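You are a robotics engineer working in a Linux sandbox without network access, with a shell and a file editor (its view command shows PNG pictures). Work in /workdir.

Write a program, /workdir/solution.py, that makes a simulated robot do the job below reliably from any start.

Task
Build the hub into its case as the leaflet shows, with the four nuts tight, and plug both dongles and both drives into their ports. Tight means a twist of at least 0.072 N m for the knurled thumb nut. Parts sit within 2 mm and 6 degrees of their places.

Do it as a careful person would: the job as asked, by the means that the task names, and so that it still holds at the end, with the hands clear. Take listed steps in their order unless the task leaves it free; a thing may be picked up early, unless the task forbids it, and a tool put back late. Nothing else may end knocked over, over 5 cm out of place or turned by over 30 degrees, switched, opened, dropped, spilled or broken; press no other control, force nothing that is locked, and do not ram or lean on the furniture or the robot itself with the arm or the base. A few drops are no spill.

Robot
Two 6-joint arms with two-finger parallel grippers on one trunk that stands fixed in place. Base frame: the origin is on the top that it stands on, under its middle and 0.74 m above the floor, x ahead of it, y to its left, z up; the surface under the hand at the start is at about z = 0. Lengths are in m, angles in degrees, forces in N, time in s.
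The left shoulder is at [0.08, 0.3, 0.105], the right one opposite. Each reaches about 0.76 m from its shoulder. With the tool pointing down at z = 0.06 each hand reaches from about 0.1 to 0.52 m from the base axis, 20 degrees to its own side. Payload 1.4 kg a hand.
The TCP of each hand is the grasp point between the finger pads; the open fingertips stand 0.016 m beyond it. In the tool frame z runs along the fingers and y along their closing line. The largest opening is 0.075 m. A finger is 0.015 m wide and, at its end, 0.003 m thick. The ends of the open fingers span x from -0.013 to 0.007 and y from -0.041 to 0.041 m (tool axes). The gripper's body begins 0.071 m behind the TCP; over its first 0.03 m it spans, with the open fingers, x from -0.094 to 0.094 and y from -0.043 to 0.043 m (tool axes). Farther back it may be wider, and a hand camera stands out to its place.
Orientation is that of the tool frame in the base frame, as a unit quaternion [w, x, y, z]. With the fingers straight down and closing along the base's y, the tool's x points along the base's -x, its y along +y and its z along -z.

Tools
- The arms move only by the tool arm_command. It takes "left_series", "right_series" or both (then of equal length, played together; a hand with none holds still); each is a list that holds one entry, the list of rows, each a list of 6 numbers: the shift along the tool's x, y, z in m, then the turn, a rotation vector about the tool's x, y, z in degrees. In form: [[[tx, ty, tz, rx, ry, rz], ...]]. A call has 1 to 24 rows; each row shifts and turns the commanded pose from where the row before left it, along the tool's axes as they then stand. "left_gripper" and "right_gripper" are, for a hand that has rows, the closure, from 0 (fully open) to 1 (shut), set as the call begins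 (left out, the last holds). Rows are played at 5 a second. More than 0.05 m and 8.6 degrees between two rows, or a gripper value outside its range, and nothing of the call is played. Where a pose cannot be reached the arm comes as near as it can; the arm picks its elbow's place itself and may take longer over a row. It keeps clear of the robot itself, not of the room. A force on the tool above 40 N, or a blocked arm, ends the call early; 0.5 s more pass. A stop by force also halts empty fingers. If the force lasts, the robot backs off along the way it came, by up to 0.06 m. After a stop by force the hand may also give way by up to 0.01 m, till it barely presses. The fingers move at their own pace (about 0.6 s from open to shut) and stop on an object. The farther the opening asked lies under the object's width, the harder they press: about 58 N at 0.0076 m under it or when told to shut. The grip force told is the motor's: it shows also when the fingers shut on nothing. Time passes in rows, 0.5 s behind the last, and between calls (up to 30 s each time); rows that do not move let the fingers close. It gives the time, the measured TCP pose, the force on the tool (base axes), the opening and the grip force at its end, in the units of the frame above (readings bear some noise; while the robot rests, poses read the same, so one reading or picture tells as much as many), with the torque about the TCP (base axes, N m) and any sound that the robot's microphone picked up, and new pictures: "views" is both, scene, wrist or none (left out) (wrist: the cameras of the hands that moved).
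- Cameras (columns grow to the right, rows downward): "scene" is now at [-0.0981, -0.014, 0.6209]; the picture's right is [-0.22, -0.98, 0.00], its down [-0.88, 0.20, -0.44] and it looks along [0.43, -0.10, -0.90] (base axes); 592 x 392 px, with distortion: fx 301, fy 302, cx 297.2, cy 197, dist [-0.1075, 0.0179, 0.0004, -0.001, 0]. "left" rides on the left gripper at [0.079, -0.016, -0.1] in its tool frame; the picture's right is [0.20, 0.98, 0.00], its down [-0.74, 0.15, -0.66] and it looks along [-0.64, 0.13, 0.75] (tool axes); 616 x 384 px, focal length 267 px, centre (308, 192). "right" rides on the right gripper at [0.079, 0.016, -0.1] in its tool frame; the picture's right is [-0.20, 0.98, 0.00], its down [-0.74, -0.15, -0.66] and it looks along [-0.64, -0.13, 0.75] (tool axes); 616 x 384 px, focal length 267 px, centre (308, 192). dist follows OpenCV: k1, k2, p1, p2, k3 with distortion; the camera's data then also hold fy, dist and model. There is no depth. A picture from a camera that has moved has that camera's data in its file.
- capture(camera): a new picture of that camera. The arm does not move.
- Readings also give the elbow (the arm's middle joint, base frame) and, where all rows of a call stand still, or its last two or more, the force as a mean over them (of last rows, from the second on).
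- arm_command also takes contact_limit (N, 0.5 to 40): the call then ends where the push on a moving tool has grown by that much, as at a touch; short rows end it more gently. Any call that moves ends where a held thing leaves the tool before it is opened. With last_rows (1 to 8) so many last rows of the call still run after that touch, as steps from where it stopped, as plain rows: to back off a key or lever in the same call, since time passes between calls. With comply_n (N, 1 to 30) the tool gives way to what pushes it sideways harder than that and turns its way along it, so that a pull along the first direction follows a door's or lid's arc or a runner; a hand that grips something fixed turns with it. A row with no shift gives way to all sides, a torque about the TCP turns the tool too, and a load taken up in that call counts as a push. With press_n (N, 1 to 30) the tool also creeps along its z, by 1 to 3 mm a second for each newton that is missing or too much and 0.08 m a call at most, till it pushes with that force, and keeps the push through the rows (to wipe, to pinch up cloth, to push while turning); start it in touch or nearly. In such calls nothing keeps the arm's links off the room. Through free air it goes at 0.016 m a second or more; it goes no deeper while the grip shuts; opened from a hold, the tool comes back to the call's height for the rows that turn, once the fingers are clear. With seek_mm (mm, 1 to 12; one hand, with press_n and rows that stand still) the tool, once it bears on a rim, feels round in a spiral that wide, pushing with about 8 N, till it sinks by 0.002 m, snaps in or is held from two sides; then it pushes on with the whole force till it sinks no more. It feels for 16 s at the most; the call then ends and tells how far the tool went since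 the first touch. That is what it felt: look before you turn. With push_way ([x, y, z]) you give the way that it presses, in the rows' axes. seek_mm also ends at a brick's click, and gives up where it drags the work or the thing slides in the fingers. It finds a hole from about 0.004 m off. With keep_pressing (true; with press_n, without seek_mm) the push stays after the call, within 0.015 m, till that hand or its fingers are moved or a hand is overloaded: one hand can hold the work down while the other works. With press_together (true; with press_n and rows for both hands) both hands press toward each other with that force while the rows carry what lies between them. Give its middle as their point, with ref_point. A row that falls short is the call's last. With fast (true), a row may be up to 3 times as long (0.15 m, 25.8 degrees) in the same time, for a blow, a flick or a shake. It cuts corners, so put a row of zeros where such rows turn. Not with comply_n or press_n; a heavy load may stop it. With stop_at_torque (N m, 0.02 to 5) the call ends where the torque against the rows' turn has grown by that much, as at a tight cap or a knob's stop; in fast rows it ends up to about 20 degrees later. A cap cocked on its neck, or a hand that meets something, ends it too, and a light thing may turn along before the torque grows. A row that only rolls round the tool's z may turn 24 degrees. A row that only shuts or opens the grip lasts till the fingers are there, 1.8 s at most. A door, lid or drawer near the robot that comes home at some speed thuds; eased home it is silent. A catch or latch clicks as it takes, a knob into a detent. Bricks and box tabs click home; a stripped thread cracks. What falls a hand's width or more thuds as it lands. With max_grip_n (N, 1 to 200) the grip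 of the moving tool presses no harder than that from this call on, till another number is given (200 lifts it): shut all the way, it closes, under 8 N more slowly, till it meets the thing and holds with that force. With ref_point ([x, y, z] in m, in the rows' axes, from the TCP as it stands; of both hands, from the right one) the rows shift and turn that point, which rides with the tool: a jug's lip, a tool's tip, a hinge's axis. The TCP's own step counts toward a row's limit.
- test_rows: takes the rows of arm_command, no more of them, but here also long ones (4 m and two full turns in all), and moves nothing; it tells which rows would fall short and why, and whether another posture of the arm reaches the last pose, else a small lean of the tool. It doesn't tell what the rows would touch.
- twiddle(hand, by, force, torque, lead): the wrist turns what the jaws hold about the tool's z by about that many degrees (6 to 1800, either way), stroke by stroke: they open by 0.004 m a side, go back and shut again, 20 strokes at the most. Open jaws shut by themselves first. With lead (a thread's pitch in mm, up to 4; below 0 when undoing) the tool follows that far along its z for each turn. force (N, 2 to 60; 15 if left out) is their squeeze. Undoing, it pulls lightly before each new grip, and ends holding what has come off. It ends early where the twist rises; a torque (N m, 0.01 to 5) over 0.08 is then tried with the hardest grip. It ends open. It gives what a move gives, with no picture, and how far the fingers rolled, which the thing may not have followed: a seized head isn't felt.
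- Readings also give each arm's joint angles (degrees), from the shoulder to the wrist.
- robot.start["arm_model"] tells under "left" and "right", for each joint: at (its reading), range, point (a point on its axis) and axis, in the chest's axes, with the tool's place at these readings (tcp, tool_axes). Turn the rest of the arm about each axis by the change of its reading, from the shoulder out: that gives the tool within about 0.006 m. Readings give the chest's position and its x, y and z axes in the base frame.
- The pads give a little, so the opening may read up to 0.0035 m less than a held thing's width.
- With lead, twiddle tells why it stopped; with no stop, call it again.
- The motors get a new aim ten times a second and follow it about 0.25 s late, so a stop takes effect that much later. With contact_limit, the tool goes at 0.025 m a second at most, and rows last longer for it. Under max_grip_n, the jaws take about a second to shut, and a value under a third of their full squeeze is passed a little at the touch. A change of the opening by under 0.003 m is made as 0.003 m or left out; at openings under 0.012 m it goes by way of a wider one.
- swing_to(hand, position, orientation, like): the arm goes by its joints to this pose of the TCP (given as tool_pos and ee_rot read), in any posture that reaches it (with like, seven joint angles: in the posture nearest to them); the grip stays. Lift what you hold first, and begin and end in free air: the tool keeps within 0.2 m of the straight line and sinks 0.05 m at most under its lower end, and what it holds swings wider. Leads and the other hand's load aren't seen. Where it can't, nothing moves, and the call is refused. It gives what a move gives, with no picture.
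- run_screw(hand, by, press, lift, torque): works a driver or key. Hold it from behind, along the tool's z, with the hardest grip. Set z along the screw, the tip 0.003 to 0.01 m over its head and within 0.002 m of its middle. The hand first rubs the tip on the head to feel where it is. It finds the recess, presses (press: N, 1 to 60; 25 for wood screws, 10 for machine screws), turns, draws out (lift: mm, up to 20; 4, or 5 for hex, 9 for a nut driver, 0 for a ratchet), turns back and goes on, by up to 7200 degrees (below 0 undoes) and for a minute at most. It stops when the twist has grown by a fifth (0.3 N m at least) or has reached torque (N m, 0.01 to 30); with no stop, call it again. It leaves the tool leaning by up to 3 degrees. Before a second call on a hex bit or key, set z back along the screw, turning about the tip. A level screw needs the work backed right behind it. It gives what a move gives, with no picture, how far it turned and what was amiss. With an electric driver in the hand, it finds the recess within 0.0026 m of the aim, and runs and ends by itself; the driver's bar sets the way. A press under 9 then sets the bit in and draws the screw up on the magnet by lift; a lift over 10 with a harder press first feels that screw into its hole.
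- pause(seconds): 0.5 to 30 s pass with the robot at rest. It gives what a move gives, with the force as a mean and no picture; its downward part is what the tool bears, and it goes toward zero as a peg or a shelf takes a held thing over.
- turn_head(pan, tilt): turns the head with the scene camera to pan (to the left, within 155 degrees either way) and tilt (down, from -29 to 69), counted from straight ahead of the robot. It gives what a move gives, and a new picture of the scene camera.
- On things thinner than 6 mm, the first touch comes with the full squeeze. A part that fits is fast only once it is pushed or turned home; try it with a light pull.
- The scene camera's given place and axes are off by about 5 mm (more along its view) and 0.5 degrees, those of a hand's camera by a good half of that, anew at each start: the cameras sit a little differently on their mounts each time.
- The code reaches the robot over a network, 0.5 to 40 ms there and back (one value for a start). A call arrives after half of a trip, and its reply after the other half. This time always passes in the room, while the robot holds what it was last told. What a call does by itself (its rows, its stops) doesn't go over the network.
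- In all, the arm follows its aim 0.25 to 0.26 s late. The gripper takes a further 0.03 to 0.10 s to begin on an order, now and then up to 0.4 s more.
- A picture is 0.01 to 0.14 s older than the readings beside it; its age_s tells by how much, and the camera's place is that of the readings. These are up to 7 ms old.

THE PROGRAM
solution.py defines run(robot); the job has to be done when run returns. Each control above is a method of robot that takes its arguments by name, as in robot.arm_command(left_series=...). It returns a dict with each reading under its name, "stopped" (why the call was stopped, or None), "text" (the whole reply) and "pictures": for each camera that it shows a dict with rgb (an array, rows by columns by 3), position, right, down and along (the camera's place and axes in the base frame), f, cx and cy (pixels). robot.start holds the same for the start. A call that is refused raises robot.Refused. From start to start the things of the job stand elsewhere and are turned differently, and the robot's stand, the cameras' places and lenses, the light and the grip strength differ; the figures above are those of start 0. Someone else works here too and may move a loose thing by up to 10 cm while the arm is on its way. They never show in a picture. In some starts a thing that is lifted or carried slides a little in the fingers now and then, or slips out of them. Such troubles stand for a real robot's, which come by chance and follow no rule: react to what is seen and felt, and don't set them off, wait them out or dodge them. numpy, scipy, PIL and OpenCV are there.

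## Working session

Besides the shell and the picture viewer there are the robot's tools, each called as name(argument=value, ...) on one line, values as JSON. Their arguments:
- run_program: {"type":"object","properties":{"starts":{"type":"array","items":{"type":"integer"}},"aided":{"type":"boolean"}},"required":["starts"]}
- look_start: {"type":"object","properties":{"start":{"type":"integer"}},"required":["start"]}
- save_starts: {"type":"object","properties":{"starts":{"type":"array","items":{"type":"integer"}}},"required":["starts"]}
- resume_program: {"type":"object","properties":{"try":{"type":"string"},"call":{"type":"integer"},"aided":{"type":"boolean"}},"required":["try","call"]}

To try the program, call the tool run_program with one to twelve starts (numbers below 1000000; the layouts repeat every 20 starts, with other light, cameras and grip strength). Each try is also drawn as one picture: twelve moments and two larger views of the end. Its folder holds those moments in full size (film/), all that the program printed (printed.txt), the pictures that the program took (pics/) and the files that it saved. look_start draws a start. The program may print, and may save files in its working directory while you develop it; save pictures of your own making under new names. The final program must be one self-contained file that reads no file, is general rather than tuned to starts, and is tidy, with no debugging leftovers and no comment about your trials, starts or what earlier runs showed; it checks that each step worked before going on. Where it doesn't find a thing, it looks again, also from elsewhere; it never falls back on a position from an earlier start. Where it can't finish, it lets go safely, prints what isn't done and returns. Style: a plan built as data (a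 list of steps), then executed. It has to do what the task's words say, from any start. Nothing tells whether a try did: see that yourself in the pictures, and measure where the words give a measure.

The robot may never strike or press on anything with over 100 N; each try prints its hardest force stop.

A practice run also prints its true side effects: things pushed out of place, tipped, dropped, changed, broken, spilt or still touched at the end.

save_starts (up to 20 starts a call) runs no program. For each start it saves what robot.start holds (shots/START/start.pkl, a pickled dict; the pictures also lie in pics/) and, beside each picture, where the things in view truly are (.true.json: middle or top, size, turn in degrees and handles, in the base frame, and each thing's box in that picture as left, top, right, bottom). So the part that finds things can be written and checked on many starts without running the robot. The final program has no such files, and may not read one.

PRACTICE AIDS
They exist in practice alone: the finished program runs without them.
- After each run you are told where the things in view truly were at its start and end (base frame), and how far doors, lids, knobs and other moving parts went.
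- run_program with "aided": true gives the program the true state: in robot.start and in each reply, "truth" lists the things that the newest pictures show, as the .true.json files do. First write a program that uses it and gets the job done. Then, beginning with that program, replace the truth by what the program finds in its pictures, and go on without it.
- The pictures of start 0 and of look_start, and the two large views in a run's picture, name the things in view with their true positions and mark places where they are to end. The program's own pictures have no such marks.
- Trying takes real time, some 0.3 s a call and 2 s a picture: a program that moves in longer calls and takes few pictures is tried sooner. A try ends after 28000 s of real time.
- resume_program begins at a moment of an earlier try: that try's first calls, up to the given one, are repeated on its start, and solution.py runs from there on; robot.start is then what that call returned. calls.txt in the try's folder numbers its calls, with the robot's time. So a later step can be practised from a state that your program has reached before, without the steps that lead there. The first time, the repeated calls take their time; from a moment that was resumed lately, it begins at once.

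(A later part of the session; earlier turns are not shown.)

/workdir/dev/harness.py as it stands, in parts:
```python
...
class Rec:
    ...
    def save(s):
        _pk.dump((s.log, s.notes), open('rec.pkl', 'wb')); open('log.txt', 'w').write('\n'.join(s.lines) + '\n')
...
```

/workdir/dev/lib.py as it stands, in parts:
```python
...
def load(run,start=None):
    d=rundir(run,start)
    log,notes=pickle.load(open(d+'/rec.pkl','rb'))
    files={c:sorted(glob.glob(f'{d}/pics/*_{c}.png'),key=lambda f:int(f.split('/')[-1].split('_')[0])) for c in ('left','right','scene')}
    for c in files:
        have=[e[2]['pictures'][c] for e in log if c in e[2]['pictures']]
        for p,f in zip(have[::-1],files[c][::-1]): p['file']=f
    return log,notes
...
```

View /tmp/end055_0.png

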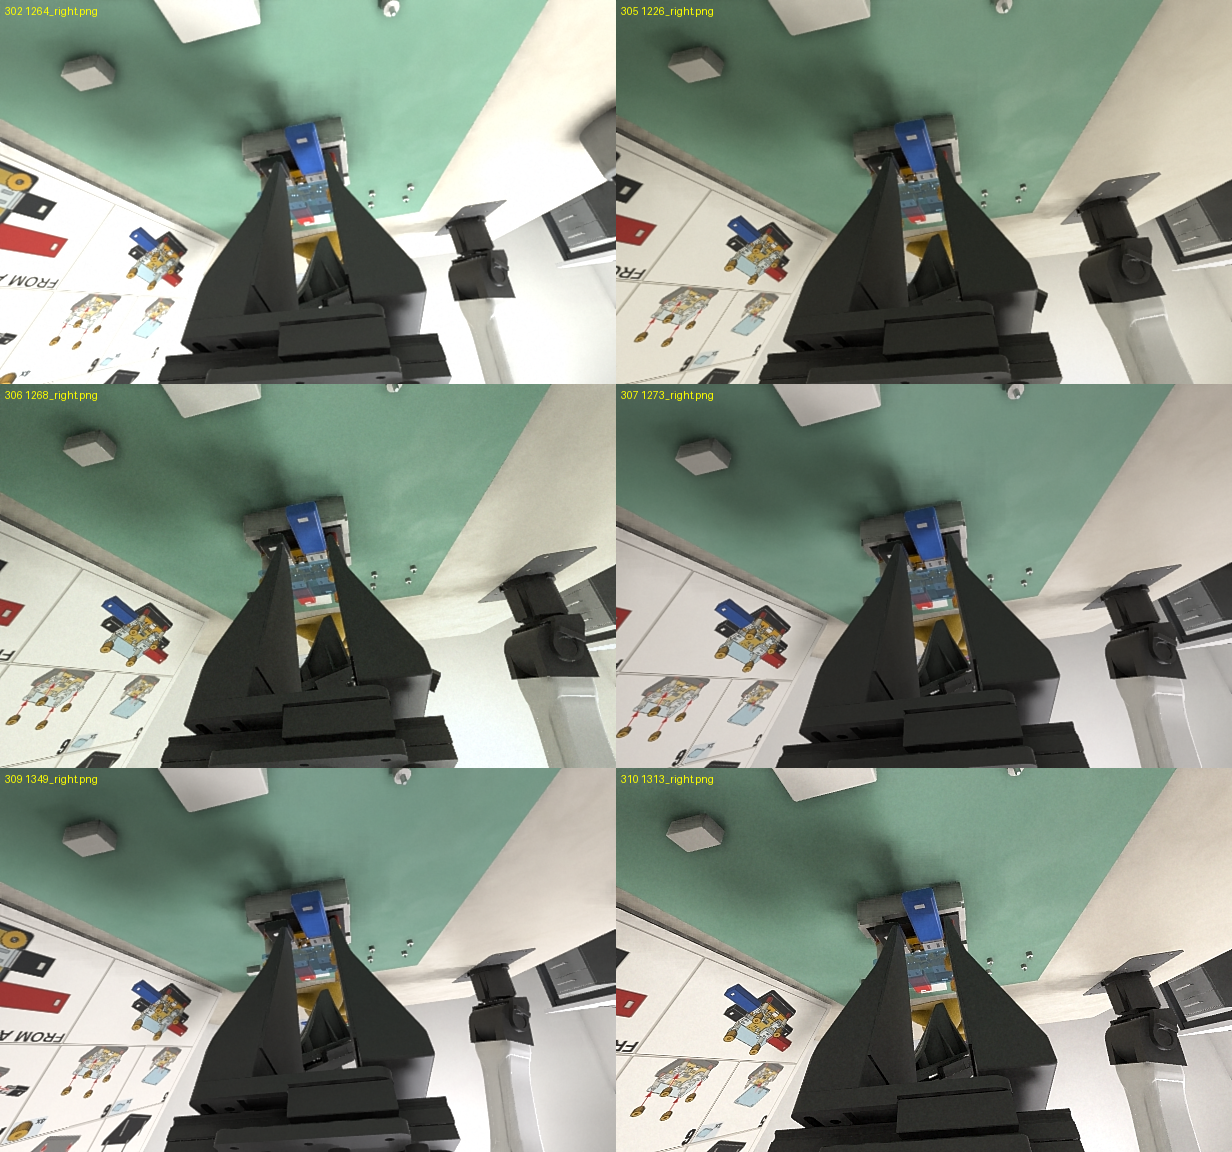

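View /tmp/end055_1.png

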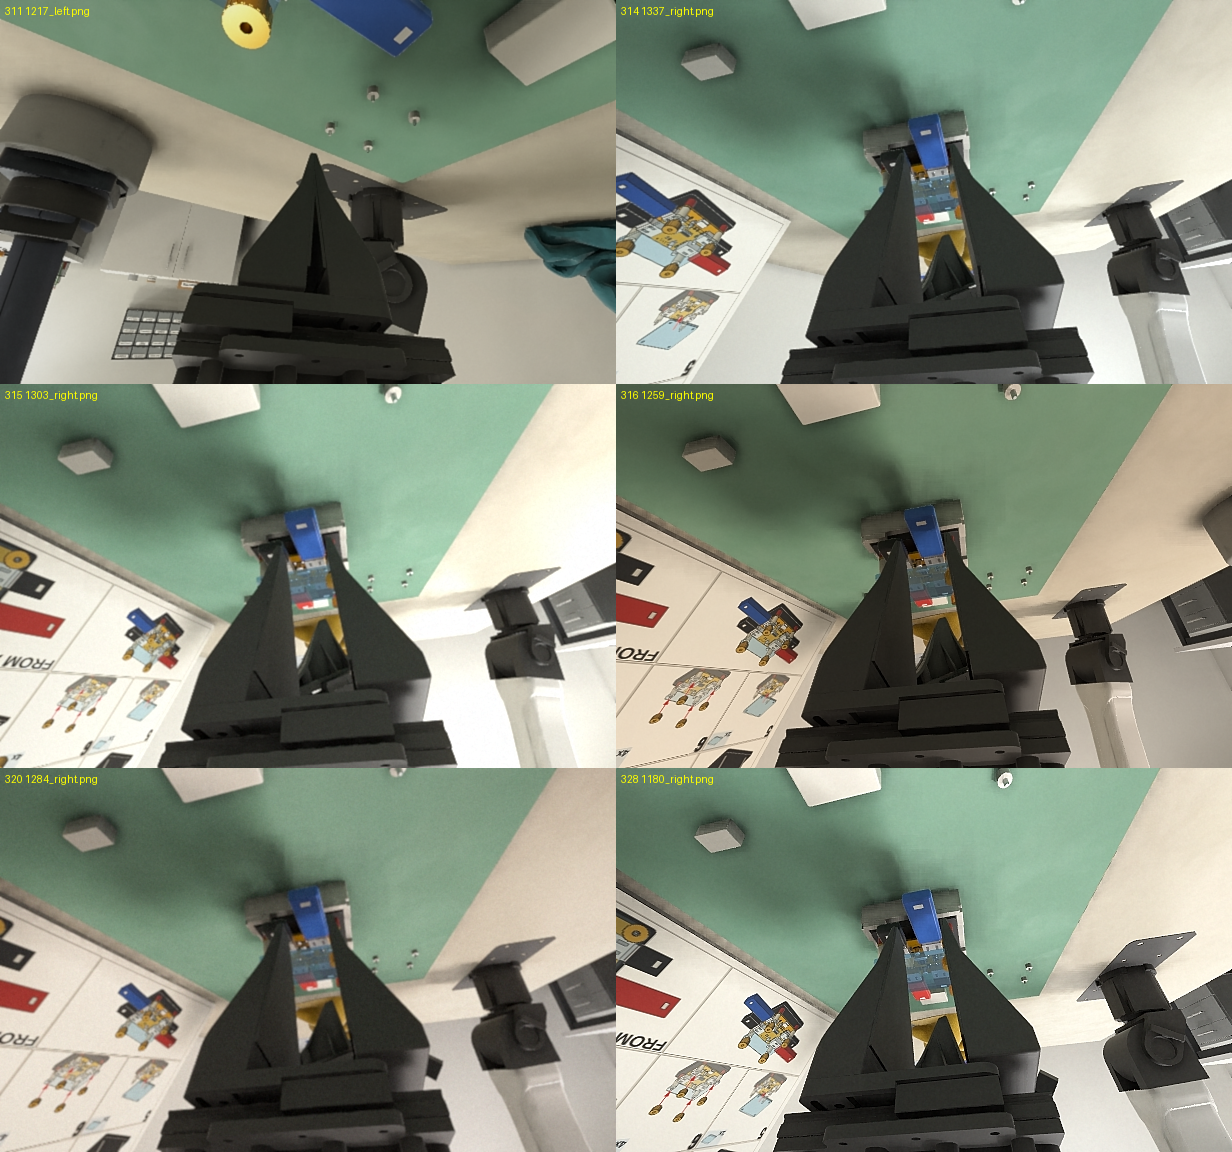

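```bash
cd /workdir && cat runs/055_start305/pics/1226_right.json | head -c 600; echo; python3 - <<'E'
import glob,os,json
import numpy as np
from PIL import Image, ImageDraw
mid={305:(.311,.045),306:(.361,.044),307:(.361,-.005),314:(.361,-.007),315:(.360,-.006)}
sheet=Image.new('RGB',(320*4,260*5))
for r,(s,(x,y)) in enumerate(mid.items()):
    fs=sorted(glob.glob(f'runs/055_start{s}/pics/*.png'),key=lambda f:int(os.path.basename(f).split('_')[0]))
    fs=[f for f in fs if 'scene' not in f][-42:]
    good=[]
    for f in fs:
        c=json.load(open(f[:-3]+'json'))
        c=c.get('camera',c)
        P=np.array([(x+a,y+b,.061) for a in(-.0235,.0235) for b in(-.0235,.0235)])-np.array(c['position'])
        z=P@c['along']; fx=c.get('f',c.get('fx'))
        u=c['cx']+fx*(P@c['right'])/z; v=c['cy']+fx*(P@c['down'])/z
        if z.min()<0.02 or u.min()<10 or u.max()>606 or v.min()<8 or v.max()>370: continue
        hidden=((v>140)&(np.abs(u-305)<40+(v-140)*.6)).sum()
        good.append((hidden,-int(os.path.basename(f).split('_')[0]),f,u,v))
    good.sort(key=lambda g:g[:2])
    print(s,[(g[0],-g[1]) for g in good[:6]])
    for i,(h,n,f,u,v) in enumerate(good[:4]):
        im=Image.open(f).convert('RGB'); w=max(np.ptp(u)/2+45,(np.ptp(v)/2+40)*320/260)
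        im=im.crop((u.mean()-w,v.mean()-w*260/320,u.mean()+w,v.mean()+w*260/320)).resize((320,260),Image.LANCZOS)
        ImageDraw.Draw(im).text((4,4),f'{s} {os.path.basename(f)}',fill=(255,0,255))
        sheet.paste(im,(320*i,260*r))
sheet.save('/tmp/nuts055.png')
E
```

```text
{"position": [0.286, -0.1418, 0.1335], "right": [-0.974, 0.1863, 0.129], "down": [0.1949, 0.398, 0.8965], "along": [0.1158, 0.8982, -0.424], "f": 266.6, "cx": 308.0, "cy": 192.0, "age_s": 0.032}
305 [(np.int64(0), 897), (np.int64(0), 853), (np.int64(1), 1038), (np.int64(1), 1024), (np.int64(1), 1011), (np.int64(1), 997)]
306 [(np.int64(1), 1102), (np.int64(1), 1095), (np.int64(1), 1082), (np.int64(1), 1069), (np.int64(1), 1056), (np.int64(1), 1042)]
307 [(np.int64(0), 1074), (np.int64(1), 1064), (np.int64(1), 1050), (np.int64(1), 1035), (np.int64(1), 1022), (np.int64(1), 1008)]
314 [(np.int64(2), 1175), (np.int64(2), 1160), (np.int64(2), 1084), (np.int64(2), 1071), (np.int64(2), 1058), (np.int64(2), 1045)]
315 [(np.int64(0), 1104), (np.int64(1), 1092), (np.int64(1), 1079), (np.int64(1), 1066), (np.int64(1), 1053), (np.int64(1), 1040)]
```

View /tmp/nuts055.png

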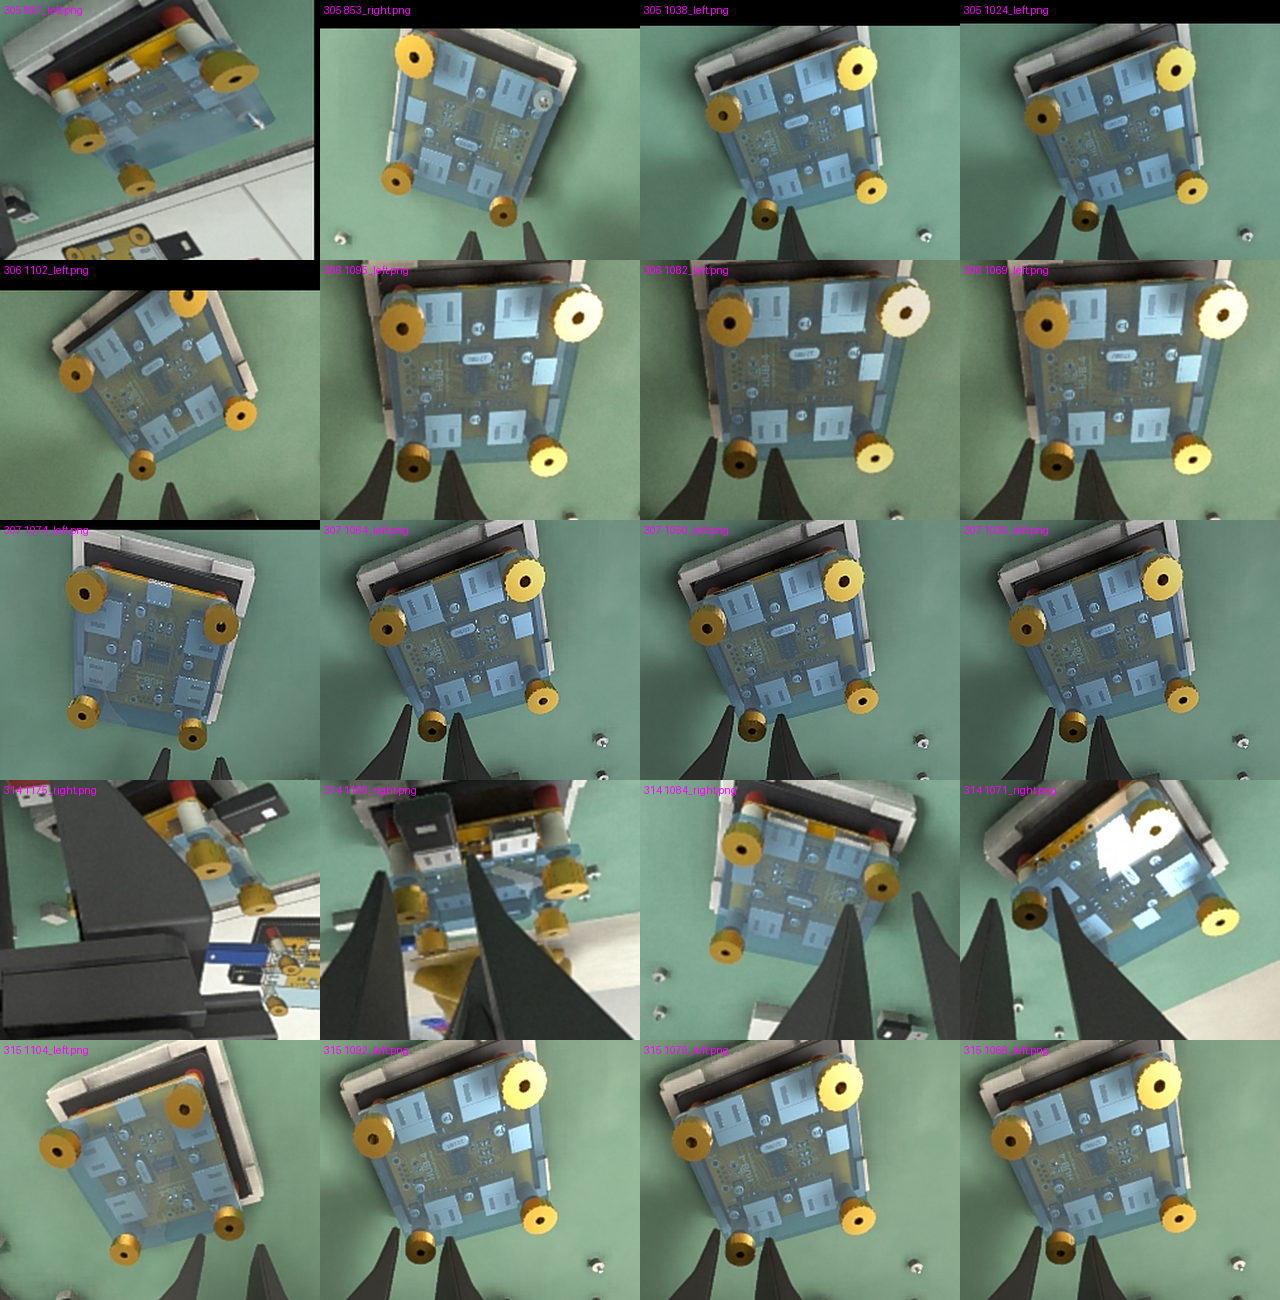

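```bash
cd /workdir && cmp solution.py runs/055_start328/solution.py && echo "same as run" ; grep -nE "open\(|pickle|truth|say\(|imwrite|\.save\(|TODO|debug|trial|start [0-9]|run [0-9]" solution.py; echo "-- prints"; grep -n "print(" solution.py; echo "-- imports"; grep -nE "^(import|from) " solution.py; echo "-- tightness"; grep -nE -i "tight" solution.py
```

```text
same as run
431:        """How well the picture shows the expected edges at spots (trials by points), up to 1 for each."""
475:    def search(self, blurs, trials=3000):
485:            tried = best[dice.integers(len(best), size=trials)] + (dice.normal(size=(trials, len(effect))) * stride) @ ways.T
-- prints
1860:                print(f'While clearing the hands: {trouble}.')
1890:        print(f'Stopped: {trouble}.')
1891:        print('Not done:', ', '.join(f'{skill} {kind.name}' for skill, kind, _ in left))
-- imports
1:import contextlib
2:import copy
3:import functools
4:import itertools
6:import cv2
7:import numpy as np
8:from scipy.spatial import ConvexHull
9:from scipy.spatial.transform import Rotation
-- tightness
1568:PITCH, TURNS = 0.5, 9           # a nut's thread, and the turns within which it must get tight
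1686:        """Turns the nut as far as the wrist allows or till it is tight, opens the jaws, and tells whether it is tight."""
1734:        raise Trouble('the nut does not get tight')
```

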